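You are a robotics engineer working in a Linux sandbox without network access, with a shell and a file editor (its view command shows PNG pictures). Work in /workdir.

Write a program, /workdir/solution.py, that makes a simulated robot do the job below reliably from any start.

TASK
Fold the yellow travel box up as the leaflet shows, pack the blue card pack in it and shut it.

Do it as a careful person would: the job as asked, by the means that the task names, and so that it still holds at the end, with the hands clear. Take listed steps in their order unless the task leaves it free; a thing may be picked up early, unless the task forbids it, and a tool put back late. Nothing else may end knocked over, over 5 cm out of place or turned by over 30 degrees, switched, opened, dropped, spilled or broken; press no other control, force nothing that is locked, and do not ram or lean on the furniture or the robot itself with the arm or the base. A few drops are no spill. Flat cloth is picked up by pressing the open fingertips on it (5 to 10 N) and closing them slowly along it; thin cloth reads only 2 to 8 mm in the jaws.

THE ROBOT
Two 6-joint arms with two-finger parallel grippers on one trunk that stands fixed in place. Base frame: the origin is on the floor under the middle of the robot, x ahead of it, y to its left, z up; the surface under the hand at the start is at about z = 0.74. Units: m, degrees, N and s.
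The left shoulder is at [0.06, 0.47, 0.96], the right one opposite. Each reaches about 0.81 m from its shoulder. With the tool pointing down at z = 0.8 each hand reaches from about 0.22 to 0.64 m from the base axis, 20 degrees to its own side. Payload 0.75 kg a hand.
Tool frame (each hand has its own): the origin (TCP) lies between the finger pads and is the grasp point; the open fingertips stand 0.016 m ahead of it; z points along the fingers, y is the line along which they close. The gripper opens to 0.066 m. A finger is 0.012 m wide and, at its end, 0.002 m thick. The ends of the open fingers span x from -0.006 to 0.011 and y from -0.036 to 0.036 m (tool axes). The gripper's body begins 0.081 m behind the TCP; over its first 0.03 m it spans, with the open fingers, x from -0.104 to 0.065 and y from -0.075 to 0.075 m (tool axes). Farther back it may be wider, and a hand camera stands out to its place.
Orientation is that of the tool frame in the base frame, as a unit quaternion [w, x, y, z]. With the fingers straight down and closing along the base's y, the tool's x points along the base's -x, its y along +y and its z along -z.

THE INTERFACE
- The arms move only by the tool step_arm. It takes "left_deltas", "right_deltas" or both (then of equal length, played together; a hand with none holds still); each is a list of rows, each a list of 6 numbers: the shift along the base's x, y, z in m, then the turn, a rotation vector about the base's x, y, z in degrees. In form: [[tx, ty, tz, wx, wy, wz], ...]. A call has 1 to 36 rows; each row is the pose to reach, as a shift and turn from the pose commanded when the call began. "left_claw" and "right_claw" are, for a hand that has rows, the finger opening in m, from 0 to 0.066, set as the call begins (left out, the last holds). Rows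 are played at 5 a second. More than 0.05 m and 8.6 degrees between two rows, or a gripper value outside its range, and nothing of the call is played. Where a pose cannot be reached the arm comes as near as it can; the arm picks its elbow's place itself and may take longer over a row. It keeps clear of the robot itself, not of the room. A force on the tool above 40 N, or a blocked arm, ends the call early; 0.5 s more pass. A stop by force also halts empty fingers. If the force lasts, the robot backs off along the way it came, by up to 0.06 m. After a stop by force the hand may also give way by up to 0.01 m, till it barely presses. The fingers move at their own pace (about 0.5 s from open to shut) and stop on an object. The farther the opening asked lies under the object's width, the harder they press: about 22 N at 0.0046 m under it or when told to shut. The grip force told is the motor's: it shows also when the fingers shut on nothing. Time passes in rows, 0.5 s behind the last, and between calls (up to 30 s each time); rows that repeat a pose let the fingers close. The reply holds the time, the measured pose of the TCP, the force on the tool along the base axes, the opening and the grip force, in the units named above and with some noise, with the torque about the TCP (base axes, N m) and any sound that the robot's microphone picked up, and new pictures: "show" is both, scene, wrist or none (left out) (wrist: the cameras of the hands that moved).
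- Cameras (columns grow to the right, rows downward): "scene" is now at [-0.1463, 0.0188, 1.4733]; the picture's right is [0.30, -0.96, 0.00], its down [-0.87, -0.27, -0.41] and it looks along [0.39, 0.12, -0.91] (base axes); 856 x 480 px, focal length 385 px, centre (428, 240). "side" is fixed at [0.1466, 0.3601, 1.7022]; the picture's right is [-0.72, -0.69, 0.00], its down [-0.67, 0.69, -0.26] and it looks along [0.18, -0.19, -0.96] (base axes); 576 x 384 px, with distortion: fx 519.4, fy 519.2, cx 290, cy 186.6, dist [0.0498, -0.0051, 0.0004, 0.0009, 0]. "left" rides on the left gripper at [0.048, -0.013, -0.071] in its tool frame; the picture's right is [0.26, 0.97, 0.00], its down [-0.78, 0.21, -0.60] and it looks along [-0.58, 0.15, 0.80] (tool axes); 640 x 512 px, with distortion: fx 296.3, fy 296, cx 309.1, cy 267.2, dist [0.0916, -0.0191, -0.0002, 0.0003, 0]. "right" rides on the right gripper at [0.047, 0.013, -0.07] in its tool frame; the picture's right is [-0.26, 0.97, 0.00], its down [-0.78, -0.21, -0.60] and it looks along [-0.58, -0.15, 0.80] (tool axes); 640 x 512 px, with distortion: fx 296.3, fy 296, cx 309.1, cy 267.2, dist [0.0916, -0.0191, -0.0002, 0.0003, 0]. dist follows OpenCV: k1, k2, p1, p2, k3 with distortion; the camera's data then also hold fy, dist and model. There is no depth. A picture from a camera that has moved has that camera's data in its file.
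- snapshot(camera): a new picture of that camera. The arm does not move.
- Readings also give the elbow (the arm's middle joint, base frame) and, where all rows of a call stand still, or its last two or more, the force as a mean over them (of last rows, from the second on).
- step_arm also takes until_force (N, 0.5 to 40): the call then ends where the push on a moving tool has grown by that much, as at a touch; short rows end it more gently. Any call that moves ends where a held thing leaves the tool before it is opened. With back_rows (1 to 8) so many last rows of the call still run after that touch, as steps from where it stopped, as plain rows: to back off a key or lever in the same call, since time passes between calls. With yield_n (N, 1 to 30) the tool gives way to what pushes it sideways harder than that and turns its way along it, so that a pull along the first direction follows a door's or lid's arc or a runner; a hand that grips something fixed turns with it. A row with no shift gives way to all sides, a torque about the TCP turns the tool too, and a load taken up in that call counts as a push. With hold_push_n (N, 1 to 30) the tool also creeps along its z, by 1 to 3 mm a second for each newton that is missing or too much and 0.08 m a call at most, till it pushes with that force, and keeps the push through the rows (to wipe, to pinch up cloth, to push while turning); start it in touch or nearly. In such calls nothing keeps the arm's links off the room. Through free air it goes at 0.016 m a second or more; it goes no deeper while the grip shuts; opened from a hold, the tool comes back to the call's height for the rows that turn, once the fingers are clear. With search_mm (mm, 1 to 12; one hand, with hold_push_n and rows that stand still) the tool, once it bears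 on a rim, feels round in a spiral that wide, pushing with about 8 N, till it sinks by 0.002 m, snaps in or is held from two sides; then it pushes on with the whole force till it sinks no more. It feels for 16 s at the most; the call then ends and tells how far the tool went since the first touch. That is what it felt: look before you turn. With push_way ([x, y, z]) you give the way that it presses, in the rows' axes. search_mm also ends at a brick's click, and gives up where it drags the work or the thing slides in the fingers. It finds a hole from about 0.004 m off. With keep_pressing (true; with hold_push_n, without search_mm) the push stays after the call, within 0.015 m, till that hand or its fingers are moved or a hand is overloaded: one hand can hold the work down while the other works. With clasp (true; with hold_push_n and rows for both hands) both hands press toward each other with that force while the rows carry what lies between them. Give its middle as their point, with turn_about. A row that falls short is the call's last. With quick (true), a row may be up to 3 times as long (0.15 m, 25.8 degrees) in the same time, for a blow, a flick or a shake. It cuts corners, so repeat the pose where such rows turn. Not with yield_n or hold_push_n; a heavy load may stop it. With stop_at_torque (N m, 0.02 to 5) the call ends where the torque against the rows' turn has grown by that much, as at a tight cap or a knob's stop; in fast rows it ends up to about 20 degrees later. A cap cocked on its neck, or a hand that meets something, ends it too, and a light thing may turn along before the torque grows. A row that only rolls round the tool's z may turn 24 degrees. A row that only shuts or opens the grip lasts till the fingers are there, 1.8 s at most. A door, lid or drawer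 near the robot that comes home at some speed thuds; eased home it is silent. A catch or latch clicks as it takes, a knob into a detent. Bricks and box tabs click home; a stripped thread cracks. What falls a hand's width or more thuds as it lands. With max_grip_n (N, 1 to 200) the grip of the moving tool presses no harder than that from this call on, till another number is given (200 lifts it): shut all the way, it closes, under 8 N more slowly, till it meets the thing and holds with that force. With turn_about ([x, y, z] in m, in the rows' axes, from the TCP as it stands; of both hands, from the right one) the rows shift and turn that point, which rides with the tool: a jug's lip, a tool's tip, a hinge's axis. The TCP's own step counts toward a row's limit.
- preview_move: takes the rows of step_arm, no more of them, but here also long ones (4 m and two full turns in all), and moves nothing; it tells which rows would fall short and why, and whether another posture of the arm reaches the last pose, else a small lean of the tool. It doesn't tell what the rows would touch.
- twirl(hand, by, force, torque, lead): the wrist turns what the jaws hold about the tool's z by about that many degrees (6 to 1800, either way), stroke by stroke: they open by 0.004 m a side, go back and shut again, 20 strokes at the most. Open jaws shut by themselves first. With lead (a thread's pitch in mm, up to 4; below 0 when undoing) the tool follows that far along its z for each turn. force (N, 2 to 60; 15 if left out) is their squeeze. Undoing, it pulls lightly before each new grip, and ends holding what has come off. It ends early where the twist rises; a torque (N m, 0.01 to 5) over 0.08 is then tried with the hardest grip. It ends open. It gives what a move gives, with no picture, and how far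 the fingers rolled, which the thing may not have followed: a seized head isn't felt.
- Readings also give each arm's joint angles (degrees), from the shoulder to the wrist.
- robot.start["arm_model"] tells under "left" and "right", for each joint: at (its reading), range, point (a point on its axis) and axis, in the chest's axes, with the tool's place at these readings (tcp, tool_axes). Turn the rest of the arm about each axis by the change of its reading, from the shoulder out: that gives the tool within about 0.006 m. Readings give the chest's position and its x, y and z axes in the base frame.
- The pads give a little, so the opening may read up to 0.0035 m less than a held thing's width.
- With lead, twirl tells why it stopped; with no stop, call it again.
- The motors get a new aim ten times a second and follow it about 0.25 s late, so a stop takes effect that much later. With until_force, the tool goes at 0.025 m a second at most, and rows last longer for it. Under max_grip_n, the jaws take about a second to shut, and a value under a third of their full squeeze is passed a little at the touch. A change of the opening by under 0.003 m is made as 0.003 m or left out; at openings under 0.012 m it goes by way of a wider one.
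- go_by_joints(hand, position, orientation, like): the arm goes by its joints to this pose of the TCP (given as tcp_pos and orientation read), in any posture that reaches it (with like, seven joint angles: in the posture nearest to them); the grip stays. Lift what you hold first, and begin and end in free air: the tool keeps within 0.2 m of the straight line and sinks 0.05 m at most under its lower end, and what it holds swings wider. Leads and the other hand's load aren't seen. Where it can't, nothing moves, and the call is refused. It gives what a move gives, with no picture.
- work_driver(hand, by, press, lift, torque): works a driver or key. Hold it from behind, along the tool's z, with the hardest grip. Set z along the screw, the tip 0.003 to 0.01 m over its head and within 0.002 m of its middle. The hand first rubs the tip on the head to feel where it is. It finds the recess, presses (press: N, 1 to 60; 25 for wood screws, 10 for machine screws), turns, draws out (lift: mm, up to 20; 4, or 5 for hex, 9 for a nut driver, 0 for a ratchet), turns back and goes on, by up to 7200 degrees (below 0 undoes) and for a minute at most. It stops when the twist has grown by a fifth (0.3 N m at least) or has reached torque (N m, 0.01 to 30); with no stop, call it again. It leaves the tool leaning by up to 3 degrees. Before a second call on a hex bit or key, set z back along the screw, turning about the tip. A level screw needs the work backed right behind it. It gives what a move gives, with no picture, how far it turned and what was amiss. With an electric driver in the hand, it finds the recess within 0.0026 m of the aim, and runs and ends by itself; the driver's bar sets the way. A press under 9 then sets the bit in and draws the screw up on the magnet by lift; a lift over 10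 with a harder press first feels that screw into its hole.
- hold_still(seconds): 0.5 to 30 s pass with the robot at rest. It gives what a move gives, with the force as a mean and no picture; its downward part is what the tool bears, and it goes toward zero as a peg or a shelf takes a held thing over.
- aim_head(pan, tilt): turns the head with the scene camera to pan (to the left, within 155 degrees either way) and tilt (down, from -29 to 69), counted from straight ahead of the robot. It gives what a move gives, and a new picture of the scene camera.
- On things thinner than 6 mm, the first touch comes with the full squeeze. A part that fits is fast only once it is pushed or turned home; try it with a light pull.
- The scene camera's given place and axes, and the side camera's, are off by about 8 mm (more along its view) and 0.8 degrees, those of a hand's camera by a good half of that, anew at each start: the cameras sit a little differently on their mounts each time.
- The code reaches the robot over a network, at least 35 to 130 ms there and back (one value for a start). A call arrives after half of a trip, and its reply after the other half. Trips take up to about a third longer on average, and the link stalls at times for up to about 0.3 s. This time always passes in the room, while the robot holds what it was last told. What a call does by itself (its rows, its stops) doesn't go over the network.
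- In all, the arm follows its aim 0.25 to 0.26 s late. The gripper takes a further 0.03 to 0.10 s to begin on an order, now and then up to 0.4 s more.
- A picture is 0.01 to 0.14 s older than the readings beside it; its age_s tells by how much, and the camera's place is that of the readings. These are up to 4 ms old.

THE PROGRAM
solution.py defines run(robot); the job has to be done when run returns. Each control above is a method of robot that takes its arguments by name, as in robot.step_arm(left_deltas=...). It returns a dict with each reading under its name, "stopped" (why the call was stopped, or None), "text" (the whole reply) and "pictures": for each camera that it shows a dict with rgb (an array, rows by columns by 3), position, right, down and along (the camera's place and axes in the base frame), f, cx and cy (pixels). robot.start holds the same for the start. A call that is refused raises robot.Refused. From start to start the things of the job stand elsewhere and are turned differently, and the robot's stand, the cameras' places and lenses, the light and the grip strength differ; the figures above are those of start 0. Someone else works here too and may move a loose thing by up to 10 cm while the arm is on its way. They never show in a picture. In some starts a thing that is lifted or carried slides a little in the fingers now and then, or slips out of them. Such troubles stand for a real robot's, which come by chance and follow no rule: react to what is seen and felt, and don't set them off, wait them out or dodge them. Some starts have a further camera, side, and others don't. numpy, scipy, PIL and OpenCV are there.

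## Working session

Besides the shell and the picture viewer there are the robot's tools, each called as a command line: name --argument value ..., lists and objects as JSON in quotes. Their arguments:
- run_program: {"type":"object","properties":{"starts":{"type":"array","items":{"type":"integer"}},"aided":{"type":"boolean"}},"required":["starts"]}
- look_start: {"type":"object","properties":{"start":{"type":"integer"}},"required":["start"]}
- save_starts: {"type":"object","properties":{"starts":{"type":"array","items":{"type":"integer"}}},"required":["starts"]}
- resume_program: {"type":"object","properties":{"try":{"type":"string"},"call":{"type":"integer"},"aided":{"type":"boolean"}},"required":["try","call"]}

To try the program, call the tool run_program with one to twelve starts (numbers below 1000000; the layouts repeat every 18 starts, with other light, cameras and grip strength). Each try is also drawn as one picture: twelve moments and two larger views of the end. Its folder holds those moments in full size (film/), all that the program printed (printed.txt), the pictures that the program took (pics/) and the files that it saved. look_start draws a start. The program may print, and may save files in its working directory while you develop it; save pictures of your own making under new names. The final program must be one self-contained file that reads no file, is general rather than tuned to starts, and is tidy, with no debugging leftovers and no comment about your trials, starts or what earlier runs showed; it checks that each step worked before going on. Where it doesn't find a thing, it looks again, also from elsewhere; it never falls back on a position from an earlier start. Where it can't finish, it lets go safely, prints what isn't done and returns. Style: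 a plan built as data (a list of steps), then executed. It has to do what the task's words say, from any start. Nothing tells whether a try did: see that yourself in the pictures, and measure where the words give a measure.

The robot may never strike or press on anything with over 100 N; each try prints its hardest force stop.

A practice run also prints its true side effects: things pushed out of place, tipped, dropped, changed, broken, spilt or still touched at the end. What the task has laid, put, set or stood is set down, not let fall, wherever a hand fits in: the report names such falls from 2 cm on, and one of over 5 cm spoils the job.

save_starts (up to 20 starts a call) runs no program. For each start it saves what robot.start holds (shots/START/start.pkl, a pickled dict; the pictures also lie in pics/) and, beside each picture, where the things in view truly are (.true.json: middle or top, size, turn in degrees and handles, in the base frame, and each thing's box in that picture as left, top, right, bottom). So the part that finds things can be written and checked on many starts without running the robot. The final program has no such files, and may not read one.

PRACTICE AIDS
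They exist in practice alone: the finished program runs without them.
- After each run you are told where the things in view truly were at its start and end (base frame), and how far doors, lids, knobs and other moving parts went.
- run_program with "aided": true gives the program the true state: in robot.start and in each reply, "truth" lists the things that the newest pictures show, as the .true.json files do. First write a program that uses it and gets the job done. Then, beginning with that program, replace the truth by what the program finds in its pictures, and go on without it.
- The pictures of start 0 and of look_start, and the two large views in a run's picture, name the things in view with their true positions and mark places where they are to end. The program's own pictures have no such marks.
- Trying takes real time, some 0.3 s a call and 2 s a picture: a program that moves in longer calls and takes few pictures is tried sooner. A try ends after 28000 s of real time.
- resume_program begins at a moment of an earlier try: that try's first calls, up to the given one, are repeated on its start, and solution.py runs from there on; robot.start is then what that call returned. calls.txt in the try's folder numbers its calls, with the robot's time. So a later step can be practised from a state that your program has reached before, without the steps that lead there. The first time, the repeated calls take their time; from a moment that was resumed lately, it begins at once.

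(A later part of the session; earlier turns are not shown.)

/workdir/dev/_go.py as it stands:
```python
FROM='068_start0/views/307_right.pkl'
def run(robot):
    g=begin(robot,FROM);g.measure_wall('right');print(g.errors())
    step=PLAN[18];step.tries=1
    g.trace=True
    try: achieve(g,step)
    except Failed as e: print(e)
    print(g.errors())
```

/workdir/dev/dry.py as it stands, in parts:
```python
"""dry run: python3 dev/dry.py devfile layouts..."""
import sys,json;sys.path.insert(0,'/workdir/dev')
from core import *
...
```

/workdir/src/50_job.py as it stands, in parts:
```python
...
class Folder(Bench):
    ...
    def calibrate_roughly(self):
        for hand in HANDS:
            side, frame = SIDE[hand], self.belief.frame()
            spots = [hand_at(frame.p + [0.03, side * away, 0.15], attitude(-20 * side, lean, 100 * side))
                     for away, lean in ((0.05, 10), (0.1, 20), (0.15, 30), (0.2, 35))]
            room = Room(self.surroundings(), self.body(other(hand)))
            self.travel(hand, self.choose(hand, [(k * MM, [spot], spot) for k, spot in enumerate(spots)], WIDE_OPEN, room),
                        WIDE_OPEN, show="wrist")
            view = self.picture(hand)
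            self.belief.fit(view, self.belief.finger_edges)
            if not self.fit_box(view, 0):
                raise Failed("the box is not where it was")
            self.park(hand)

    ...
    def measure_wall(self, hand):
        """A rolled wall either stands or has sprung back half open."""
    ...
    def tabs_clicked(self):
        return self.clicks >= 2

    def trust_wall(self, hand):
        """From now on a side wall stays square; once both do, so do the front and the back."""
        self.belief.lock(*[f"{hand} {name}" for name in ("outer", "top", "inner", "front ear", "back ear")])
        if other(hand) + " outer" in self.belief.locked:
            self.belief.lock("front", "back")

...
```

resume_program --try "068_start0" --call 307 --aided true

```text
start 0: the program ran to its end; ended at 1032 s after 45 calls; force stops 0; side effects: none; picture: runs/086_start0/film.png
truly, at the start (base frame, m): yellow travel box middle [0.264, 0.224, 0.741], turned -117.0 degrees; blue card pack middle [0.315, -0.048, 0.752], turned -65.0 degrees; yellow travel box inside top [0.267, 0.222, 0.742], turned -117.0 degrees; yellow travel box right back ear middle [0.281, 0.088, 0.741], turned to 0.0 degrees (shut 90.0, open 0.0); yellow travel box right lid wing middle [0.36, 0.061, 0.741], turned to 0.0 degrees (shut 90.0, open 0.0); yellow travel box right inner wall middle [0.187, 0.077, 0.741], turned to 0.0 degrees (shut 90.0, open 0.0); yellow travel box right wall top middle [0.199, 0.099, 0.741], turned to 0.0 degrees (shut 90.0, open 0.0); yellow travel box right outer wall middle [0.211, 0.122, 0.741], turned to 0.0 degrees (shut 90.0, open 0.0); yellow travel box back wall middle [0.334, 0.187, 0.741], turned to -0.0 degrees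 (shut 90.0, open 0.0); yellow travel box lid middle [0.404, 0.151, 0.741], turned to -0.0 degrees (shut 90.0, open 0.0); yellow travel box left inner wall middle [0.34, 0.371, 0.741], turned to 0.0 degrees (shut 90.0, open 0.0); yellow travel box left wall top middle [0.328, 0.348, 0.741], turned to 0.0 degrees (shut 90.0, open 0.0); yellow travel box tuck flap middle [0.471, 0.116, 0.741], turned to -0.0 degrees (shut 90.0, open 0.0); yellow travel box left front ear middle [0.246, 0.36, 0.741], turned to -0.0 degrees (shut 90.0, open 0.0); yellow travel box left outer wall middle [0.316, 0.325, 0.741], turned to -0.0 degrees (shut 90.0, open 0.0); yellow travel box left back ear middle [0.385, 0.288, 0.741], turned to 0.0 degrees (shut 90.0, open 0.0)
truly, at the end (base frame, m): yellow travel box middle [0.357, 0.031, 0.741], turned -103.0 degrees; blue card pack middle [0.425, -0.294, 0.752], turned -65.0 degrees; yellow travel box inside top [0.361, 0.03, 0.742], turned -103.0 degrees; yellow travel box front wall middle [0.301, 0.044, 0.764], turned to 86.7 degrees (shut 90.0, open 0.0); yellow travel box right wall top middle [0.337, -0.056, 0.788], turned to 88.2 degrees (shut 90.0, open 0.0); yellow travel box right front ear middle [0.305, -0.048, 0.764], turned to 89.5 degrees (shut 90.0, open 0.0); yellow travel box left back ear middle [0.409, 0.109, 0.764], turned to 91.3 degrees (shut 90.0, open 0.0); yellow travel box left outer wall middle [0.383, 0.142, 0.741], turned to 0.5 degrees (shut 90.0, open 0.0); yellow travel box right inner wall middle [0.338, -0.053, 0.765], turned to 92.4 degrees (shut 90.0, open 0.0); yellow travel box right outer wall middle [0.337, -0.058, 0.765], turned to 89.4 degrees (shut 90.0, open 0.0); yellow travel box back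 wall middle [0.413, 0.018, 0.765], turned to 87.5 degrees (shut 90.0, open 0.0); yellow travel box left wall top middle [0.389, 0.168, 0.741], turned to 0.7 degrees (shut 90.0, open 0.0); yellow travel box right lid wing middle [0.401, -0.082, 0.845], turned to 0.1 degrees (shut 90.0, open 0.0); yellow travel box left lid wing middle [0.442, 0.113, 0.845], turned to 13.3 degrees (shut 90.0, open 0.0); yellow travel box lid middle [0.423, 0.016, 0.842], turned to -8.0 degrees (shut 90.0, open 0.0); yellow travel box left inner wall middle [0.394, 0.192, 0.742], turned to 0.5 degrees (shut 90.0, open 0.0)
truly, parts that move: yellow travel box right back ear turns from 90 (shut) to 0 (open) degrees: 0 at the start, 0 to 0 on the way, 0 at the end; yellow travel box right lid wing turns from 90 (shut) to 0 (open) degrees: 0 at the start, 0 to 0.1 on the way, 0.1 at the end; yellow travel box right inner wall turns from 90 (shut) to 0 (open) degrees: 0 at the start, 0 to 106.7 on the way, 92.4 at the end; yellow travel box right wall top turns from 90 (shut) to 0 (open) degrees: 0 at the start, 0 to 90 on the way, 88.2 at the end; yellow travel box right outer wall turns from 90 (shut) to 0 (open) degrees: 0 at the start, 0 to 89.7 on the way, 89.4 at the end; yellow travel box back wall turns from 90 (shut) to 0 (open) degrees: -0 at the start, -0 to 87.5 on the way, 87.5 at the end; yellow travel box lid turns from 90 (shut) to 0 (open) degrees: -0 at the start, -8.4 to -0 on the way, -8 at the end; yellow travel box left inner wall turns from 90 (shut) to 0 (open) degrees: 0 at the start, 0 to 0.6 on the way, 0.5 at the end
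exp 90 got 53 true 51 (calls 4 right lead 42)
   c311 right outer: exp 51 got 51 true 51 (calls 0 right lead 77)
box 356 34 -12 front=84 back=83 lid=-8(-16!) lfe=84(94!) lbe=91(98!) lw=13 ro=51 rt=58 ri=43(48!)
[0] c313 l: tip [-25.  36.   2.] f [-4.  6. 15.] w0  box 357 32 -12 t0 back=83 front=84 lbe=91 lfe=84 li=1 lo=1 lt=1 lid=-8 rfe=88 ri=43 ro=50 rt=58
[1] c315 l: tip [-25.  36.   1.] f [ 2. -3. 15.] w0  box 357 31 -12 t0 
[2] c318 r: tip [ -28. -157.   35.] f [ 1. -1.  2.] w66 | hold [-27.  37.   1.] [ 2. -3. 15.] box 357 32 -12 t0 
[3] c320 r: tip [ -31. -102.   33.] f [-1. -4.  1.] w66 | hold [-27.  37.   1.] [ 2. -2. 16.] box 357 32 -12 t0 ro=74
[4] c322 r: tip [ -33. -100.   29.] f [-1. -2.  2.] w50 | hold [-27.  37.   1.] [ 2. -1. 16.] box 357 32 -12 t0 rfe=89 ri=46 rt=64
[5] c324 r: tip [-35. -95.  30.] f [-0. -3.  2.] w42 | hold [-27.  37.   1.] [ 1. -3. 14.] box 357 32 -12 t0 back=85 ri=56 ro=85 rt=58
[6] c326 r: tip [-36. -97.  21.] f [-1. -3.  2.] w38 | hold [-27.  37.   1.] [ 2. -2. 16.] box 357 32 -12 t0 back=88 front=85 ri=70 rt=63
[7] c328 r: tip [-36. -98.  13.] f [-1. -3.  1.] w33 | hold [-27.  37.   1.] [ 1. -2. 15.] box 357 32 -12 t0 ri=72 ro=88 rt=76
[8] c330 r: tip [-37. -97.   9.] f [-1. -4.  2.] w27 | hold [-27.  37.   1.] [ 2. -2. 15.] box 357 32 -12 t0 rt=87
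[9] c332 r: tip [-37. -86.  10.] f [-0. -1.  1.] w20 | hold [-27.  37.   1.] [ 2. -2. 16.] box 357 32 -12 t0 ri=76 ro=89 rt=90
[10] c334 r: tip [-37. -85.  11.] f [ 0. -1.  2.] w14 | hold [-27.  37.   1.] [ 2. -2. 16.] box 357 32 -12 t0 ri=83 rt=85
[11] c336 l: tip [-28.  42.  26.] f [ 3. -2. -2.] w0  box 357 32 -12 t0 front=84 li=0 lw=13 ri=95 rt=78
[12] c338 r: tip [-37. -86.  11.] f [-0. -2.  4.] w6  box 358 34 -12 t0 rfe=90 ri=107 ro=90 rt=74
[13] c340 r: tip [-37. -86.  11.] f [ 0. -3.  4.] w6  box 358 34 -12 t0 lo=0
[14] c342 r: tip [-38. -86.  10.] f [2. 2. 8.] w6  box 358 34 -12 t1 rfe=89 ri=94 rt=86
[15] c344 r: tip [-38. -87.   9.] f [2. 3. 9.] w6  box 358 33 -12 t1 ri=93 rt=88
   c346 heard click, click
[16] c346 r: tip [-40. -88.   5.] f [1. 3. 9.] w6  box 357 31 -13 t0 front=86 rfe=90 ri=92
[17] c348 r: tip [-40. -88.   5.] f [ 1.  2. -2.] w6  box 357 31 -13 t0 
[18] c350 r: tip [-40. -88.   6.] f [-0.  0. -2.] w30  box 357 31 -13 t0 front=87 ro=89
   c352 right outer: exp 90 got 101 true 89 (calls 0 right lead 11) WRONG
the robot could not fold the right inner wall over the ears
box 357 31 -13 front=87 back=88 lid=-8(-15!) lbe=91(98!) lw=13 ro=89(101!) ri=92
```

```bash
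cd /workdir; python3 - <<'E'
import sys
sys.path.insert(0,'/workdir/dev');from sub import *
sub('src/50_job.py',"""show="wrist")
        self.measure_wall(hand)
""","""show="wrist")
        if self.tabs_clicked():
            self.trust_wall(hand)
        else:
            self.measure_wall(hand)
""")
E
grep -n "def lock" -A12 src/30_vision.py; grep -n "def expect" -A8 src/30_vision.py; cat dev/full.py; dev/go.sh - None; timeout 560 python3 -u dev/dry.py dev/_go.py 0 2 | tail -12; dev/go.sh - None
```

```text
166:    def lock(self, *names):
167-        """These creases are held square from now on."""
168-        self.locked |= set(names)
169-        for name in names:
170-            self.expect(name, 90, 1)
171-
172-    def doubt(self, spread, crept):
173-        """The box may have slid by so much, and its loose bent creases may have crept."""
174-        for k, doubt in ((0, spread), (1, spread), (5, spread / 0.12)):
175-            self.P[self.BOX.start + k, self.BOX.start + k] += doubt ** 2
176-        for k, name in enumerate(CREASES, self.ANGLES.start):
177-            if abs(self.x[k]) > 3 * DEG and name not in self.locked:
178-                self.P[k, k] += crept ** 2 * (self.P[k, k] < 3 * crept ** 2)
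155:    def expect(self, name, degrees, spread):
156-        self.forget(self.ANGLES.start + CREASES.index(name), degrees * DEG, spread * DEG)
157-
158:    def expect_all(self, angles):
159-        for name, degrees in angles.items():
160-            self.expect(name, degrees, 5)
161-
162-    def place(self, x, y, yaw, spread, turned):
163-        for k, value, doubt in ((0, x, spread), (1, y, spread), (5, yaw, turned)):
164-            self.forget(self.BOX.start + k, value, doubt)
165-
166-    def lock(self, *names):
def run(robot):
    g=begin(robot,FROM);dry=getattr(robot,'dry',0)==1
    first=int(re.search(r'ck_(\d+)',FROM).group(1)) if FROM else 0
    if FROM and int(FROM[:3])<=76 and first>10: first+=-1+(first>20)+(first>25)
    try:
        for k,step in list(enumerate(PLAN))[first:STOP]:
            g.ck('%02d'%k);n=g.robot.n;g.trace=k in TRACE
            if dry and g.verbose: print('#',k,step.name)
            if k in TRACE: step.tries=1
            try: achieve(g,step)
            finally:
                if not dry and g.robot.n>n: print(f'#{k} c{n} {step.name[:24]} x{g.attempt+1}:',g.errors())
        g.ck('%02d'%(k+1));g.trace=False
        if STOP is None: g.withdraw()
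    except Failed as e: print('GAVE UP',e)
    if not dry: g.robot.snapshot(camera='scene');print('END',ang(g))
   WARN call 43 plate right 9
   WARN call 44 plate right 9
   WARN call 52 plate right 10
   WARN call 115 plate left 2
   WARN call 116 plate left 3
   WARN call 130 plate right 2
   WARN call 131 plate right 3
   WARN call 327 hands 12
   calls 369 robot time 1054 cpu 117
== layout 2
   WARN call 312 hands 12
   calls 354 robot time 998 cpu 118
```

run_program --starts '[36,38,39,40,42,43]' --aided true

```text
start 36: the program ran to its end; ended at 948 s after 325 calls; force stops 0; side effects: none; picture: runs/087_start36/film.png
truly, at the start (base frame, m): yellow travel box middle [0.264, 0.224, 0.741], turned -117.0 degrees; blue card pack middle [0.315, -0.048, 0.752], turned -65.0 degrees; yellow travel box inside top [0.267, 0.222, 0.742], turned -117.0 degrees; yellow travel box right back ear middle [0.281, 0.088, 0.741], turned to 0.0 degrees (shut 90.0, open 0.0); yellow travel box right lid wing middle [0.36, 0.061, 0.741], turned to 0.0 degrees (shut 90.0, open 0.0); yellow travel box right inner wall middle [0.187, 0.077, 0.741], turned to 0.0 degrees (shut 90.0, open 0.0); yellow travel box right wall top middle [0.199, 0.099, 0.741], turned to 0.0 degrees (shut 90.0, open 0.0); yellow travel box right outer wall middle [0.211, 0.122, 0.741], turned to 0.0 degrees (shut 90.0, open 0.0); yellow travel box back wall middle [0.334, 0.187, 0.741], turned to -0.0 degrees (shut 90.0, open 0.0); yellow travel box lid middle [0.404, 0.151, 0.741], turned to -0.0 degrees (shut 90.0, open 0.0); yellow travel box tuck flap middle [0.471, 0.116, 0.741], turned to -0.0 degrees (shut 90.0, open 0.0); yellow travel box left inner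 wall middle [0.34, 0.371, 0.741], turned to 0.0 degrees (shut 90.0, open 0.0); yellow travel box left wall top middle [0.328, 0.348, 0.741], turned to 0.0 degrees (shut 90.0, open 0.0); yellow travel box left outer wall middle [0.316, 0.325, 0.741], turned to -0.0 degrees (shut 90.0, open 0.0); yellow travel box left back ear middle [0.385, 0.288, 0.741], turned to 0.0 degrees (shut 90.0, open 0.0); yellow travel box left front ear middle [0.246, 0.36, 0.741], turned to -0.0 degrees (shut 90.0, open 0.0)
truly, at the end (base frame, m): yellow travel box middle [0.376, 0.029, 0.741], turned -91.0 degrees; blue card pack middle [0.371, 0.029, 0.754], turned -91.0 degrees; yellow travel box inside top [0.38, 0.029, 0.742], turned -91.0 degrees; yellow travel box left lid wing middle [0.45, 0.126, 0.843], turned to 15.4 degrees (shut 90.0, open 0.0); yellow travel box left wall top middle [0.378, 0.117, 0.788], turned to 88.2 degrees (shut 90.0, open 0.0); yellow travel box left front ear middle [0.346, 0.118, 0.763], turned to 89.5 degrees (shut 90.0, open 0.0); yellow travel box left outer wall middle [0.378, 0.12, 0.765], turned to 89.5 degrees (shut 90.0, open 0.0); yellow travel box left inner wall middle [0.378, 0.115, 0.765], turned to 92.3 degrees (shut 90.0, open 0.0); yellow travel box left back ear middle [0.409, 0.117, 0.763], turned to 89.5 degrees (shut 90.0, open 0.0); yellow travel box right lid wing middle [0.45, -0.073, 0.841], turned to 0.1 degrees (shut 90.0, open 0.0); yellow travel box right wall top middle [0.374, -0.06, 0.788], turned to 87.5 degrees (shut 90.0, open 0.0); yellow travel box right outer wall middle [0.374, -0.062, 0.765], turned to 89.4 degrees (shut 90.0, open 0.0); yellow travel box right inner wall middle [0.374, -0.057, 0.765],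 turned to 91.7 degrees (shut 90.0, open 0.0); yellow travel box right back ear middle [0.405, -0.061, 0.763], turned to 89.5 degrees (shut 90.0, open 0.0); yellow travel box front wall middle [0.319, 0.03, 0.764], turned to 89.2 degrees (shut 90.0, open 0.0); yellow travel box tuck flap middle [0.479, 0.026, 0.909], turned to 0.1 degrees (shut 90.0, open 0.0)
truly, parts that move: yellow travel box right back ear turns from 90 (shut) to 0 (open) degrees: 0 at the start, -26.1 to 153.4 on the way, 89.5 at the end; yellow travel box right lid wing turns from 90 (shut) to 0 (open) degrees: 0 at the start, 0 to 0.2 on the way, 0.1 at the end; yellow travel box right inner wall turns from 90 (shut) to 0 (open) degrees: 0 at the start, 0 to 106.7 on the way, 91.7 at the end; yellow travel box right wall top turns from 90 (shut) to 0 (open) degrees: 0 at the start, -0.3 to 101.8 on the way, 87.5 at the end; yellow travel box right outer wall turns from 90 (shut) to 0 (open) degrees: 0 at the start, -0.2 to 90.6 on the way, 89.4 at the end; yellow travel box back wall turns from 90 (shut) to 0 (open) degrees: -0 at the start, -0.1 to 118.4 on the way, 90.8 at the end; yellow travel box lid turns from 90 (shut) to 0 (open) degrees: -0 at the start, -43.9 to 18.5 on the way, -22.4 at the end; yellow travel box tuck flap turns from 90 (shut) to 0 (open) degrees: -0 at the start, -0 to 0.1 on the way, 0.1 at the end
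 ou x1: box 391 29 -1 back=62(66!) lw=26
   c109 front: exp 91 got 89 true 88 (calls 0 left lead 40)
#9 c91 crease the front wall x1: box 393 28 -2 back=58(63!) lfe=-12 rfe=-12
   c127 back: exp 90 got 91 true 92 (calls 0 left lead 21)
#10 c109 crease the back wall x1: box 370 28 0 front=77 back=92 lid=6 lbe=-12 lw=20(14!) rfe=-12 rbe=-12
   c138 left front ear: exp 89 got 90 true 93 (calls 0 left lead 12)
#11 c127 fold the left front ear  x1: box 371 29 0 front=80 lid=6 lfe=93 lbe=-12 lw=20(14!) rfe=-12 rbe=-12
   c147 left back ear: exp 89 got 92 true 90 (calls 3 left lead 12)
#12 c138 fold the left back ear i x1: box 371 28 0 front=80 back=84 lid=6(2!) lfe=93 lw=20 rfe=-12 rbe=-12
   c159 right front ear: exp 89 got 92 true 93 (calls 0 right lead 13)
#13 c147 fold the right front ear x1: box 372 27 0 front=80 back=84 lid=6 lfe=93 rfe=93 rbe=-12
   c168 right back ear: exp 89 got 94 true 92 (calls 3 right lead 20)
#14 c159 fold the right back ear  x1: box 372 28 0 front=80 back=84 lid=6 lfe=93 lw=20 rfe=93 rbe=92
   c180 front: exp 88 got 89 true 89 (calls 0 left lead 20)
#15 c168 set the front wall uprig x1: box 375 28 -1 back=84 lid=6 lfe=93 lw=20 rfe=93 rbe=92
   c196 lid: exp -13 got -12 true -10 (calls 1 scene lead 81)
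#16 c180 lean the lid back x1: box 373 28 0 lid=-10 lfe=93 lw=15 rfe=93 rbe=92
   c217 right outer: exp 36 got 35 true 32 (calls 0 right lead 85)
#17 c196 raise the right outer wa x1: box 374 30 0 lid=-10 lfe=93 rfe=93 rbe=92 ro=32
   c237 heard click, click
#18 c217 fold the right inner wal x1: box 376 32 0 back=87 lid=-10 lfe=93 lw=15 ri=92
   c242 fit left 40 0.53 
   c254 lid: exp -25 got -24 true -24 (calls 1 scene lead 63)
#22 c240 lean the lid back x1: box 375 32 0 lid=-24 lfe=93 ri=92
   c275 left outer: exp 36 got 34 true 32 (calls 0 left lead 107)
#23 c254 raise the left outer wal x1: box 376 30 -1 lid=-23 lfe=93 lo=32 lw=15 ri=92
   c297 heard click, click
#24 c275 fold the left inner wall x1: box 376 29 -1 lid=-22 li=92 lw=15 rt=88 ri=92
Trying to put the pack in the box: the pack is not to be seen.
Trying to put the pack in the box: the pack is not to be seen.
Trying to put the pack in the box: the pack is not to be seen.
Trying to put the pack in the box: the pack is not to be seen.
#27 c300 put the pack in the box x1: box 376 29 -1 li=92 lw=15 rt=88 ri=92
GAVE UP the robot could not put the pack in the box
END box [0.376, 0.029, 0.741] -1 t0 front=89 lbe=90 lfe=90 li=92 lo=90 lt=88 lw=15 rbe=90 rfe=90 ri=92 ro=89 rt=88

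start 38: the program ran to its end; ended at 308 s after 88 calls; force stops 0; side effects: travel box is still touched; picture: runs/087_start38/film.png
truly, at the start (base frame, m): yellow travel box middle [0.379, 0.239, 0.741], turned -58.0 degrees; blue card pack middle [0.422, -0.052, 0.752], turned -74.0 degrees; yellow travel box inside top [0.382, 0.241, 0.742], turned -58.0 degrees; yellow travel box right front ear middle [0.372, 0.102, 0.741], turned to -0.0 degrees (shut 90.0, open 0.0); yellow travel box right inner wall middle [0.466, 0.099, 0.741], turned to 0.0 degrees (shut 90.0, open 0.0); yellow travel box left wall top middle [0.304, 0.358, 0.741], turned to 0.0 degrees (shut 90.0, open 0.0); yellow travel box left inner wall middle [0.291, 0.38, 0.741], turned to 0.0 degrees (shut 90.0, open 0.0); yellow travel box left outer wall middle [0.318, 0.336, 0.741], turned to -0.0 degrees (shut 90.0, open 0.0); yellow travel box right wall top middle [0.453, 0.12, 0.741], turned to 0.0 degrees (shut 90.0, open 0.0); yellow travel box left front ear middle [0.253, 0.293, 0.741], turned to -0.0 degrees (shut 90.0, open 0.0); yellow travel box right outer wall middle [0.439, 0.142, 0.741], turned to 0.0 degrees (shut 90.0, open 0.0); yellow travel box left back ear middle [0.385, 0.376, 0.741], turned to 0.0 degrees (shut 90.0, open 0.0); yellow travel box front wall middle [0.311, 0.197, 0.741], turned to 0.0 degrees (shut 90.0, open 0.0); yellow travel box back wall middle [0.446, 0.281, 0.741], turned to -0.0 degrees (shut 90.0, open 0.0); yellow travel box left lid wing middle [0.462, 0.409, 0.741], turned to 0.0 degrees (shut 90.0, open 0.0); yellow travel box right back ear middle [0.504, 0.185, 0.741], turned to 0.0 degrees (shut 90.0,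 open 0.0)
truly, at the end (base frame, m): yellow travel box middle [0.346, 0.067, 0.741], turned -88.0 degrees; blue card pack middle [0.432, -0.287, 0.752], turned -75.0 degrees; yellow travel box inside top [0.35, 0.067, 0.742], turned -88.0 degrees; yellow travel box front wall middle [0.267, 0.065, 0.741], turned to 0.3 degrees (shut 90.0, open 0.0); yellow travel box back wall middle [0.426, 0.069, 0.741], turned to 0.0 degrees (shut 90.0, open 0.0); yellow travel box right outer wall middle [0.35, -0.047, 0.741], turned to 0.2 degrees (shut 90.0, open 0.0); yellow travel box left outer wall middle [0.343, 0.181, 0.741], turned to 0.0 degrees (shut 90.0, open 0.0); yellow travel box right front ear middle [0.272, -0.048, 0.741], turned to -0.0 degrees (shut 90.0, open 0.0); yellow travel box left front ear middle [0.265, 0.177, 0.741], turned to 0.0 degrees (shut 90.0, open 0.0); yellow travel box left lid wing middle [0.504, 0.165, 0.755], turned to 51.3 degrees (shut 90.0, open 0.0); yellow travel box right wall top middle [0.35, -0.073, 0.741], turned to -0.0 degrees (shut 90.0, open 0.0); yellow travel box right back ear middle [0.427, -0.043, 0.741], turned to 0.1 degrees (shut 90.0, open 0.0); yellow travel box left wall top middle [0.342, 0.207, 0.741], turned to -0.1 degrees (shut 90.0, open 0.0); yellow travel box left back ear middle [0.421, 0.182, 0.741], turned to 0.1 degrees (shut 90.0, open 0.0); yellow travel box right inner wall middle [0.351, -0.099, 0.741], turned to 0.0 degrees (shut 90.0, open 0.0); yellow travel box lid middle [0.504, 0.071, 0.741], turned to 0.4 degrees (shut 90.0, open 0.0)
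truly, parts that move: yellow travel box right front ear turns from 90 (shut) to 0 (open) degrees: -0 at the start, -0 to -0 on the way, -0 at the end; yellow travel box right inner wall turns from 90 (shut) to 0 (open) degrees: 0 at the start, 0 to 0.3 on the way, 0 at the end; yellow travel box left wall top turns from 90 (shut) to 0 (open) degrees: 0 at the start, -0.2 to 0 on the way, -0.1 at the end; yellow travel box left inner wall turns from 90 (shut) to 0 (open) degrees: 0 at the start, 0 to 0.2 on the way, 0.1 at the end; yellow travel box left outer wall turns from 90 (shut) to 0 (open) degrees: -0 at the start, -0 to -0 on the way, 0 at the end; yellow travel box right wall top turns from 90 (shut) to 0 (open) degrees: 0 at the start, -0.2 to 0 on the way, -0 at the end; yellow travel box left front ear turns from 90 (shut) to 0 (open) degrees: -0 at the start, -0 to 0.1 on the way, 0 at the end; yellow travel box right outer wall turns from 90 (shut) to 0 (open) degrees: 0 at the start, 0 to 0.3 on the way, 0.2 at the end
   c3 pack scene False [438. -40.] [0.422, -0.052, 0.752]
#0 c0 find the blank, the pack x1: box 379 239 32
   c14 pack right False [ 433. -293.] [0.432, -0.287, 0.752]
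#1 c9 slide the pack out of th x1: box 379 239 32
   c19 fit right 63 0.50 
#2 c14 square the blank up x1: box 342 66 4
#3 c22 match the hands to their x1: box 342 66 4
   c47 left wing: exp 23 got 22 true 25 (calls 0 left lead 35)
#4 c30 tip a wing up as a handl x1: box 345 68 3 lw=25
   c60 fit left 23 0.15 LOST
   c60 back: exp 59 got -0 true 0 (calls 0 left lead 49)
   c69 back: exp 59 got 1 true 0 (calls 0 left lead 205)
   c78 back: exp 59 got 0 true 0 (calls 0 left lead 211)
   c87 back: exp 59 got 1 true 0 (calls 0 left lead 201)
#5 c47 raise the back wall x4: box 346 67 2 lw=51
GAVE UP the robot could not raise the back wall
END box [0.346, 0.067, 0.741] 2 t0 lw=51

start 39: the program ran to its end; ended at 1240 s after 439 calls; force stops 1, the hardest at 40 N; side effects: none; picture: runs/087_start39/film.png
truly, at the start (base frame, m): yellow travel box middle [0.32, 0.228, 0.741], turned -88.0 degrees; blue card pack middle [0.326, -0.076, 0.752], turned -121.0 degrees; yellow travel box inside top [0.324, 0.228, 0.742], turned -88.0 degrees; yellow travel box right inner wall middle [0.326, 0.062, 0.741], turned to 0.0 degrees (shut 90.0, open 0.0); yellow travel box right wall top middle [0.325, 0.087, 0.741], turned to 0.0 degrees (shut 90.0, open 0.0); yellow travel box right outer wall middle [0.324, 0.113, 0.741], turned to 0.0 degrees (shut 90.0, open 0.0); yellow travel box right front ear middle [0.246, 0.112, 0.741], turned to -0.0 degrees (shut 90.0, open 0.0); yellow travel box right back ear middle [0.402, 0.118, 0.741], turned to 0.0 degrees (shut 90.0, open 0.0); yellow travel box front wall middle [0.241, 0.225, 0.741], turned to 0.0 degrees (shut 90.0, open 0.0); yellow travel box right lid wing middle [0.484, 0.133, 0.741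], turned to 0.0 degrees (shut 90.0, open 0.0); yellow travel box back wall middle [0.399, 0.23, 0.741], turned to -0.0 degrees (shut 90.0, open 0.0); yellow travel box left outer wall middle [0.316, 0.342, 0.741], turned to -0.0 degrees (shut 90.0, open 0.0); yellow travel box left back ear middle [0.394, 0.343, 0.741], turned to 0.0 degrees (shut 90.0, open 0.0); yellow travel box left wall top middle [0.315, 0.368, 0.741], turned to 0.0 degrees (shut 90.0, open 0.0); yellow travel box left inner wall middle [0.314, 0.393, 0.741], turned to 0.0 degrees (shut 90.0, open 0.0); yellow travel box left front ear middle [0.238, 0.337, 0.741], turned to -0.0 degrees (shut 90.0, open 0.0)
truly, at the end (base frame, m): yellow travel box middle [0.36, 0.016, 0.741], turned -86.0 degrees; blue card pack middle [0.358, 0.017, 0.754], turned -87.0 degrees; yellow travel box inside top [0.364, 0.016, 0.742], turned -86.0 degrees; yellow travel box left wall top middle [0.353, 0.105, 0.788], turned to 91.1 degrees (shut 90.0, open 0.0); yellow travel box left outer wall middle [0.353, 0.107, 0.765], turned to 89.4 degrees (shut 90.0, open 0.0); yellow travel box left front ear middle [0.321, 0.102, 0.763], turned to 89.5 degrees (shut 90.0, open 0.0); yellow travel box left inner wall middle [0.354, 0.102, 0.765], turned to 88.0 degrees (shut 90.0, open 0.0); yellow travel box left lid wing middle [0.352, 0.098, 0.769], turned to 89.8 degrees (shut 90.0, open 0.0); yellow travel box left back ear middle [0.385, 0.107, 0.763], turned to 89.5 degrees (shut 90.0, open 0.0); yellow travel box right wall top middle [0.366, -0.073, 0.788], turned to 87.5 degrees (shut 90.0, open 0.0); yellow travel box right front ear middle [0.334, -0.075, 0.763], turned to 89.5 degrees (shut 90.0, open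 0.0); yellow travel box right outer wall middle [0.366, -0.075, 0.765], turned to 89.4 degrees (shut 90.0, open 0.0); yellow travel box right inner wall middle [0.366, -0.07, 0.765], turned to 91.6 degrees (shut 90.0, open 0.0); yellow travel box right lid wing middle [0.364, -0.066, 0.769], turned to 91.6 degrees (shut 90.0, open 0.0); yellow travel box right back ear middle [0.397, -0.07, 0.763], turned to 89.5 degrees (shut 90.0, open 0.0); yellow travel box lid middle [0.36, 0.016, 0.786], turned to 91.1 degrees (shut 90.0, open 0.0)
truly, parts that move: yellow travel box right inner wall turns from 90 (shut) to 0 (open) degrees: 0 at the start, 0 to 106 on the way, 91.6 at the end; yellow travel box right wall top turns from 90 (shut) to 0 (open) degrees: 0 at the start, -0.2 to 101.1 on the way, 87.5 at the end; yellow travel box right outer wall turns from 90 (shut) to 0 (open) degrees: 0 at the start, -0.2 to 90.6 on the way, 89.4 at the end; yellow travel box right front ear turns from 90 (shut) to 0 (open) degrees: -0 at the start, -22.1 to 160.3 on the way, 89.5 at the end; yellow travel box right back ear turns from 90 (shut) to 0 (open) degrees: 0 at the start, -23.3 to 149.4 on the way, 89.5 at the end; yellow travel box front wall turns from 90 (shut) to 0 (open) degrees: 0 at the start, 0 to 146.6 on the way, 89.4 at the end; yellow travel box right lid wing turns from 90 (shut) to 0 (open) degrees: 0 at the start, 0 to 153.5 on the way, 91.6 at the end; yellow travel box back wall turns from 90 (shut) to 0 (open) degrees: -0 at the start, -0.1 to 96.5 on the way, 91 at the end
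14 c173 fold the right back ear  x1: box 409 45 -4 front=79 back=84 lid=6 lfe=92 lw=19 rfe=96
   c195 front: exp 88 got 88 true 88 (calls 0 left lead 23)
#15 c183 set the front wall uprig x1: box 412 43 -6 back=84 lid=6 lfe=92 lw=19 rfe=96
   c198 fit right 30 0.55 
   c210 lid: exp -13 got -13 true -10 (calls 1 scene lead 30)
#16 c195 lean the lid back x1: box 411 44 -5 lid=-10 lfe=92 lw=16 rfe=96
   c231 right outer: exp 36 got 35 true 33 (calls 0 right lead 72)
#17 c210 raise the right outer wa x1: box 410 47 -5 back=87 lid=-10 lfe=92 rfe=96 ro=33
   c234 fit left 28 0.53 
   c252 heard click, click
#18 c231 fold the right inner wal x1: box 411 49 -5 back=87 lid=-9 lw=16 ri=92
   c258 fit left 24 0.53 
   c269 lid: exp -25 got -26 true -24 (calls 0 right lead 60)
#22 c255 lean the lid back x1: box 410 49 -5 lid=-24 ri=92
   c289 left outer: exp 36 got 35 true 33 (calls 0 left lead 102)
#23 c269 raise the left outer wal x1: box 409 46 -6 lo=33 lw=16 ri=92
   c310 heard click, click
#24 c289 fold the left inner wall x1: box 408 44 -5 lid=-22(-26!) li=92 rt=88 ri=92
   c321 fit right 18 0.46 
   c324 pack right False [406.  41.] [0.407, 0.046, 0.754]
#27 c313 put the pack in the box x1: box 409 45 -5 lid=-22(-26!) li=92 rt=88 ri=92
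   c329 fit right 42 0.45 
   c332 fit right 63 0.53 
#28 c324 draw the box nearer x1: box 362 34 0 lid=-22 lt=92 lw=16 rt=88 ri=92
   c334 fit left 34 0.53 
   c345 tuck: exp 48 got 45 true -99 (calls 0 right lead 13)
#29 c332 crease the tuck flap x1: box 362 34 0 lid=-21 lt=92 lw=16 ri=92
   c358 right wing: exp 45 got 46 true 45 (calls 0 right lead 23)
#30 c345 bend the right wing in x1: box 361 34 -1 lid=-22 lt=92 lw=16 ri=92 rw=45
   c373 left wing: exp 45 got 46 true 44 (calls 0 left lead 19)
#31 c358 bend the left wing in x1: box 360 35 0 lid=-22 lw=44 rt=88 ri=92 rw=45
   c389 left wing: exp 86 got 91 true 90 (calls 3 left lead 14)
#32 c373 crease the left wing x1: box 360 15 4 lid=-23 tuck=46 ri=92
   c407 right wing: exp 86 got 95 true 92 (calls 3 right lead 17)
#33 c389 crease the right wing x1: box 359 16 4 lid=-21 tuck=46 ri=92 rw=92
   c418 lid: exp 28 got 31 true 32 (calls 0 right lead 119)
#34 c407 lower the lid with the w x1: box 363 16 5 lid=32 tuck=44 rt=88 ri=92 rw=92
   c436 lid: exp 90 got 86 true 91 (calls 2 right lead 11)
#35 c418 tuck the flap in and shu x1: box 360 16 4 rt=88 ri=92 rw=92
END box [0.36, 0.016, 0.741] 4 t0 lbe=90 lfe=90 li=88 lo=89 lt=91 lw=90 lid=91 rbe=90 rfe=90 ri=92 ro=89 rt=88 rw=92

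start 40: the program ran to its end; ended at 924 s after 328 calls; force stops 0; side effects: none; picture: runs/087_start40/film.png
truly, at the start (base frame, m): yellow travel box middle [0.338, 0.138, 0.741], turned -115.0 degrees; blue card pack middle [0.384, -0.179, 0.752], turned -95.0 degrees; yellow travel box inside top [0.342, 0.137, 0.742], turned -115.0 degrees; yellow travel box right inner wall middle [0.267, -0.011, 0.741], turned to 0.0 degrees (shut 90.0, open 0.0); yellow travel box right wall top middle [0.278, 0.012, 0.741], turned to 0.0 degrees (shut 90.0, open 0.0); yellow travel box right outer wall middle [0.289, 0.035, 0.741], turned to 0.0 degrees (shut 90.0, open 0.0); yellow travel box right back ear middle [0.36, 0.003, 0.741], turned to 0.0 degrees (shut 90.0, open 0.0); yellow travel box left inner wall middle [0.409, 0.288, 0.741], turned to 0.0 degrees (shut 90.0, open 0.0); yellow travel box left wall top middle [0.398, 0.265, 0.741], turned to 0.0 degrees (shut 90.0, open 0.0); yellow travel box left back ear middle [0.457, 0.207, 0.741], turned to 0.0 degrees (shut 90.0, open 0.0); yellow travel box left outer wall middle [0.387, 0.242, 0.741], turned to -0.0 degrees (shut 90.0, open 0.0); yellow travel box right front ear middle [0.219, 0.07, 0.741], turned to -0.0 degrees (shut 90.0, open 0.0); yellow travel box right lid wing middle [0.44, -0.021, 0.741], turned to 0.0 degrees (shut 90.0, open 0.0); yellow travel box left lid wing middle [0.526, 0.16, 0.741], turned to 0.0 degrees (shut 90.0, open 0.0); yellow travel box left front ear middle [0.316, 0.274, 0.741], turned to -0.0 degrees (shut 90.0, open 0.0); yellow travel box back wall middle [0.41, 0.104, 0.741], turned to -0.0 degrees (shut 90.0, open 0.0)
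truly, at the end (base frame, m): yellow travel box middle [0.357, 0.029, 0.741], turned -93.0 degrees; blue card pack middle [0.354, 0.029, 0.754], turned -92.0 degrees; yellow travel box inside top [0.361, 0.029, 0.742], turned -93.0 degrees; yellow travel box left lid wing middle [0.42, 0.125, 0.846], turned to 14.2 degrees (shut 90.0, open 0.0); yellow travel box tuck flap middle [0.414, 0.026, 0.913], turned to 45.9 degrees (shut 90.0, open 0.0); yellow travel box lid middle [0.42, 0.026, 0.842], turned to -7.4 degrees (shut 90.0, open 0.0); yellow travel box left wall top middle [0.361, 0.118, 0.788], turned to 88.0 degrees (shut 90.0, open 0.0); yellow travel box left back ear middle [0.393, 0.116, 0.763], turned to 89.5 degrees (shut 90.0, open 0.0); yellow travel box left outer wall middle [0.361, 0.12, 0.765], turned to 89.4 degrees (shut 90.0, open 0.0); yellow travel box left inner wall middle [0.361, 0.115, 0.765], turned to 91.4 degrees (shut 90.0, open 0.0); yellow travel box left front ear middle [0.329, 0.119, 0.763], turned to 89.5 degrees (shut 90.0, open 0.0); yellow travel box back wall middle [0.413, 0.026, 0.765], turned to 90.0 degrees (shut 90.0, open 0.0); yellow travel box right lid wing middle [0.404, -0.068, 0.847], turned to 44.0 degrees (shut 90.0, open 0.0); yellow travel box front wall middle [0.301, 0.031, 0.764], turned to 89.5 degrees (shut 90.0, open 0.0); yellow travel box right wall top middle [0.353, -0.06, 0.788], turned to 87.8 degrees (shut 90.0, open 0.0); yellow travel box right inner wall middle [0.353, -0.057, 0.765], turned to 91.3 degrees (shut 90.0, open 0.0)
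truly, parts that move: yellow travel box right inner wall turns from 90 (shut) to 0 (open) degrees: 0 at the start, 0 to 105.9 on the way, 91.3 at the end; yellow travel box right wall top turns from 90 (shut) to 0 (open) degrees: 0 at the start, -0.3 to 101.3 on the way, 87.8 at the end; yellow travel box right outer wall turns from 90 (shut) to 0 (open) degrees: 0 at the start, -0.2 to 90.6 on the way, 89.4 at the end; yellow travel box right back ear turns from 90 (shut) to 0 (open) degrees: 0 at the start, -22.5 to 150.9 on the way, 89.5 at the end; yellow travel box left inner wall turns from 90 (shut) to 0 (open) degrees: 0 at the start, 0 to 106.3 on the way, 91.4 at the end; yellow travel box left wall top turns from 90 (shut) to 0 (open) degrees: 0 at the start, -0.3 to 101.4 on the way, 88 at the end; yellow travel box left back ear turns from 90 (shut) to 0 (open) degrees: 0 at the start, -22.5 to 149.7 on the way, 89.5 at the end; yellow travel box left outer wall turns from 90 (shut) to 0 (open) degrees: -0 at the start, -0 to 90.5 on the way, 89.4 at the end
) lw=19 rfe=-11
   c142 right front ear: exp 89 got 91 true 94 (calls 1 scene lead 12)
#13 c129 fold the right front ear x1: box 400 43 -4 front=80 back=84 lid=6 lbe=89(95!) rfe=94 rbe=-10
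   c149 right back ear: exp 89 got 93 true 90 (calls 1 scene lead 8)
#14 c142 fold the right back ear  x1: box 399 43 -4 front=80 back=84 lid=6 lbe=89(95!) rfe=94
   c160 front: exp 88 got 88 true 88 (calls 0 left lead 24)
#15 c149 set the front wall uprig x1: box 401 42 -5 back=84 lid=6 lbe=89(95!) lw=19 rfe=94
   c175 lid: exp -13 got -18 true -8 (calls 1 scene lead 76) WRONG
#16 c160 lean the lid back x1: box 400 43 -4 back=87(94!) lid=-8(-18!) lw=14 rfe=94
   c180 fit left 54 0.55 
   c196 right outer: exp 36 got 35 true 33 (calls 0 right lead 75)
#17 c175 raise the right outer wa x1: box 400 46 -3 back=86(93!) lid=-8(-18!) rfe=94 ro=33
   c216 heard click, click
#18 c196 fold the right inner wal x1: box 401 48 -3 back=87 lid=-8(-18!) lw=14 ri=92
   c238 left outer: exp 36 got 36 true 34 (calls 0 left lead 106)
#23 c219 raise the left outer wal x1: box 404 45 -5 back=87 lo=34 lw=14 ri=92
   c259 heard click, click
#24 c238 fold the left inner wall x1: box 405 43 -4 li=92 lw=14 ri=92
   c270 fit right 28 0.52 
   c273 pack right False [404.  47.] [0.402, 0.043, 0.754]
#27 c262 put the pack in the box x1: box 405 43 -4 lid=-8(-18!) li=92 ri=92
#28 c273 draw the box nearer x1: box 359 32 -1 lid=-8(-18!) li=92 lw=14
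   c294 tuck: exp 48 got 46 true -99 (calls 0 right lead 25)
#29 c281 crease the tuck flap x1: box 359 32 -1 lid=-7 li=92 lw=14
   c296 fit left 9 0.41 
   c307 right wing: exp 45 got 45 true 44 (calls 0 right lead 16)
#30 c294 bend the right wing in x1: box 357 31 -3 lid=-7 lw=14 rw=44
Trying to bend the left wing in: the left hand has no room to work.
   c314 fit left 0 0.00 
   c317 left wing: exp 14 got 17 true 14 (calls 4 left lead 17)
Trying to bend the left wing in: the left hand has no room to work.
   c320 fit left 0 0.00 
   c322 left wing: exp 17 got 16 true 14 (calls 3 left lead 16)
Trying to bend the left wing in: the left hand has no room to work.
   c325 fit left 0 0.00 
   c327 left wing: exp 16 got 15 true 14 (calls 3 left lead 22)
Trying to bend the left wing in: the left hand has no room to work.
#31 c307 bend the left wing in x4: box 357 29 -3 lid=-7 tuck=46 lw=14 rw=44
GAVE UP the robot could not bend the left wing in
END box [0.357, 0.029, 0.741] -3 t0 back=90 front=90 lbe=90 lfe=90 li=91 lo=89 lt=88 lw=14 lid=-7 ri=91 rt=88 rw=44 tf=46

start 42: the program ran to its end; ended at 928 s after 319 calls; force stops 0; side effects: none; picture: runs/087_start42/film.png
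truly, at the start (base frame, m): yellow travel box middle [0.353, 0.141, 0.741], turned -51.0 degrees; blue card pack middle [0.401, -0.103, 0.752], turned -70.0 degrees; yellow travel box inside top [0.356, 0.143, 0.742], turned -51.0 degrees; yellow travel box right front ear middle [0.365, 0.004, 0.741], turned to -0.0 degrees (shut 90.0, open 0.0); yellow travel box right wall top middle [0.442, 0.032, 0.741], turned to 0.0 degrees (shut 90.0, open 0.0); yellow travel box right inner wall middle [0.458, 0.013, 0.741], turned to 0.0 degrees (shut 90.0, open 0.0); yellow travel box right outer wall middle [0.426, 0.052, 0.741], turned to 0.0 degrees (shut 90.0, open 0.0); yellow travel box front wall middle [0.292, 0.091, 0.741], turned to 0.0 degrees (shut 90.0, open 0.0); yellow travel box left lid wing middle [0.414, 0.32, 0.741], turned to 0.0 degrees (shut 90.0, open 0.0); yellow travel box left back ear middle [0.342, 0.277, 0.741], turned to 0.0 degrees (shut 90.0, open 0.0); yellow travel box lid middle [0.475, 0.241, 0.741], turned to -0.0 degrees (shut 90.0, open 0.0); yellow travel box back wall middle [0.415, 0.191, 0.741], turned to -0.0 degrees (shut 90.0, open 0.0); yellow travel box left outer wall middle [0.281, 0.229, 0.741], turned to -0.0 degrees (shut 90.0, open 0.0); yellow travel box left wall top middle [0.264, 0.249, 0.741], turned to 0.0 degrees (shut 90.0, open 0.0); yellow travel box left inner wall middle [0.248, 0.269, 0.741], turned to 0.0 degrees (shut 90.0, open 0.0); yellow travel box right back ear middle [0.485, 0.103, 0.741], turned to 0.0 degrees (shut 90.0, open 0.0)
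truly, at the end (base frame, m): yellow travel box middle [0.359, 0.031, 0.741], turned -90.0 degrees; blue card pack middle [0.354, 0.033, 0.754], turned -90.0 degrees; yellow travel box inside top [0.363, 0.031, 0.742], turned -90.0 degrees; yellow travel box left lid wing middle [0.42, 0.13, 0.846], turned to 15.9 degrees (shut 90.0, open 0.0); yellow travel box tuck flap middle [0.421, 0.03, 0.912], turned to 46.6 degrees (shut 90.0, open 0.0); yellow travel box lid middle [0.424, 0.031, 0.842], turned to -9.1 degrees (shut 90.0, open 0.0); yellow travel box left wall top middle [0.359, 0.12, 0.788], turned to 88.1 degrees (shut 90.0, open 0.0); yellow travel box left back ear middle [0.391, 0.119, 0.763], turned to 89.5 degrees (shut 90.0, open 0.0); yellow travel box left outer wall middle [0.359, 0.122, 0.765], turned to 89.4 degrees (shut 90.0, open 0.0); yellow travel box left inner wall middle [0.359, 0.117, 0.765], turned to 91.6 degrees (shut 90.0, open 0.0); yellow travel box left front ear middle [0.327, 0.119, 0.763], turned to 89.5 degrees (shut 90.0, open 0.0); yellow travel box back wall middle [0.415, 0.031, 0.765], turned to 89.5 degrees (shut 90.0, open 0.0); yellow travel box right lid wing middle [0.413, -0.064, 0.847], turned to 44.7 degrees (shut 90.0, open 0.0); yellow travel box front wall middle [0.303, 0.031, 0.764], turned to 89.6 degrees (shut 90.0, open 0.0); yellow travel box right wall top middle [0.359, -0.058, 0.788], turned to 87.4 degrees (shut 90.0, open 0.0); yellow travel box right back ear middle [0.39, -0.058, 0.763], turned to 89.5 degrees (shut 90.0, open 0.0)
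truly, parts that move: yellow travel box right front ear turns from 90 (shut) to 0 (open) degrees: -0 at the start, -25.6 to 153.9 on the way, 89.5 at the end; yellow travel box right wall top turns from 90 (shut) to 0 (open) degrees: 0 at the start, -0.2 to 100.8 on the way, 87.4 at the end; yellow travel box right inner wall turns from 90 (shut) to 0 (open) degrees: 0 at the start, 0 to 106.2 on the way, 91.7 at the end; yellow travel box right outer wall turns from 90 (shut) to 0 (open) degrees: 0 at the start, -0.2 to 90.5 on the way, 89.4 at the end; yellow travel box front wall turns from 90 (shut) to 0 (open) degrees: 0 at the start, 0 to 147.9 on the way, 89.6 at the end; yellow travel box left lid wing turns from 90 (shut) to 0 (open) degrees: 0 at the start, 0 to 51.4 on the way, 15.9 at the end; yellow travel box left back ear turns from 90 (shut) to 0 (open) degrees: 0 at the start, -23.4 to 153.1 on the way, 89.5 at the end; yellow travel box lid turns from 90 (shut) to 0 (open) degrees: -0 at the start, -22.5 to 19.4 on the way, -9.1 at the end
 -2 front=80 back=84 lid=7 lfe=94 lbe=92 lw=19 rfe=-11 rbe=-10
   c134 right front ear: exp 89 got 91 true 92 (calls 1 scene lead 13)
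#13 c121 fold the right front ear x1: box 400 37 -2 front=80 back=84 lid=6 lfe=94 lbe=92 rfe=92 rbe=-10
   c140 right back ear: exp 89 got 94 true 91 (calls 0 right lead 9)
#14 c134 fold the right back ear  x1: box 400 37 -2 front=80 back=84 lid=6 lfe=94 lbe=92 rfe=92
   c151 front: exp 88 got 89 true 89 (calls 0 left lead 22)
#15 c140 set the front wall uprig x1: box 402 38 -3 back=83 lid=6 lfe=94 lw=19 rfe=92
   c167 lid: exp -13 got -13 true -10 (calls 1 scene lead 85)
#16 c151 lean the lid back x1: box 402 38 -2 lid=-10 lfe=94 lw=16 rfe=92
   c188 right outer: exp 36 got 35 true 33 (calls 0 right lead 89)
#17 c167 raise the right outer wa x1: box 402 40 -1 back=87 lid=-9(-14!) lfe=94 rfe=92 ro=33
   c208 heard click, click
#18 c188 fold the right inner wal x1: box 403 44 -2 back=87 lid=-9(-14!) lfe=93 lw=16 ri=92
   c230 left outer: exp 36 got 36 true 34 (calls 0 left lead 114)
#23 c211 raise the left outer wal x1: box 405 41 -3 back=87 lfe=93 lo=34 lw=16 ri=92
   c250 heard click, click
#24 c230 fold the left inner wall x1: box 406 39 -3 li=92 lw=16 ri=92
   c261 fit right 27 0.52 
   c264 pack right False [406.  43.] [0.402, 0.042, 0.754]
#27 c253 put the pack in the box x1: box 407 40 -3 lid=-9(-14!) li=92 lw=16 ri=92
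#28 c264 draw the box nearer x1: box 359 30 0 lid=-9 li=92 lw=16 ri=92
   c274 fit left 13 0.35 
   c285 tuck: exp 48 got 46 true -99 (calls 0 right lead 33)
#29 c272 crease the tuck flap x1: box 359 30 0 lid=-9 li=92 lw=16 ri=92
   c294 right wing: exp 45 got 45 true 45 (calls 0 right lead 31)
#30 c285 bend the right wing in x1: box 359 30 0 lid=-9 li=92 lw=16 ri=92 rw=45
Trying to bend the left wing in: the left hand has no clear way.
   c301 fit left 0 0.00 
   c304 left wing: exp 16 got 16 true 16 (calls 4 left lead 24)
Trying to bend the left wing in: the left hand has no room to work.
   c311 left wing: exp 16 got 16 true 16 (calls 3 left lead 24)
Trying to bend the left wing in: the left hand has no room to work.
   c318 left wing: exp 16 got 16 true 16 (calls 3 left lead 24)
Trying to bend the left wing in: the left hand has no room to work.
#31 c294 bend the left wing in x4: box 359 31 0 lid=-9 tuck=47 li=92 lw=16 rt=87 rw=45
GAVE UP the robot could not bend the left wing in
END box [0.359, 0.031, 0.741] 0 t0 back=90 front=90 lbe=90 lfe=90 li=92 lo=89 lt=88 lw=16 lid=-9 rbe=90 rt=87 rw=45 tf=47

start 43: the program ran to its end; ended at 1375 s after 478 calls; force stops 1, the hardest at 40 N; side effects: none; picture: runs/087_start43/film.png
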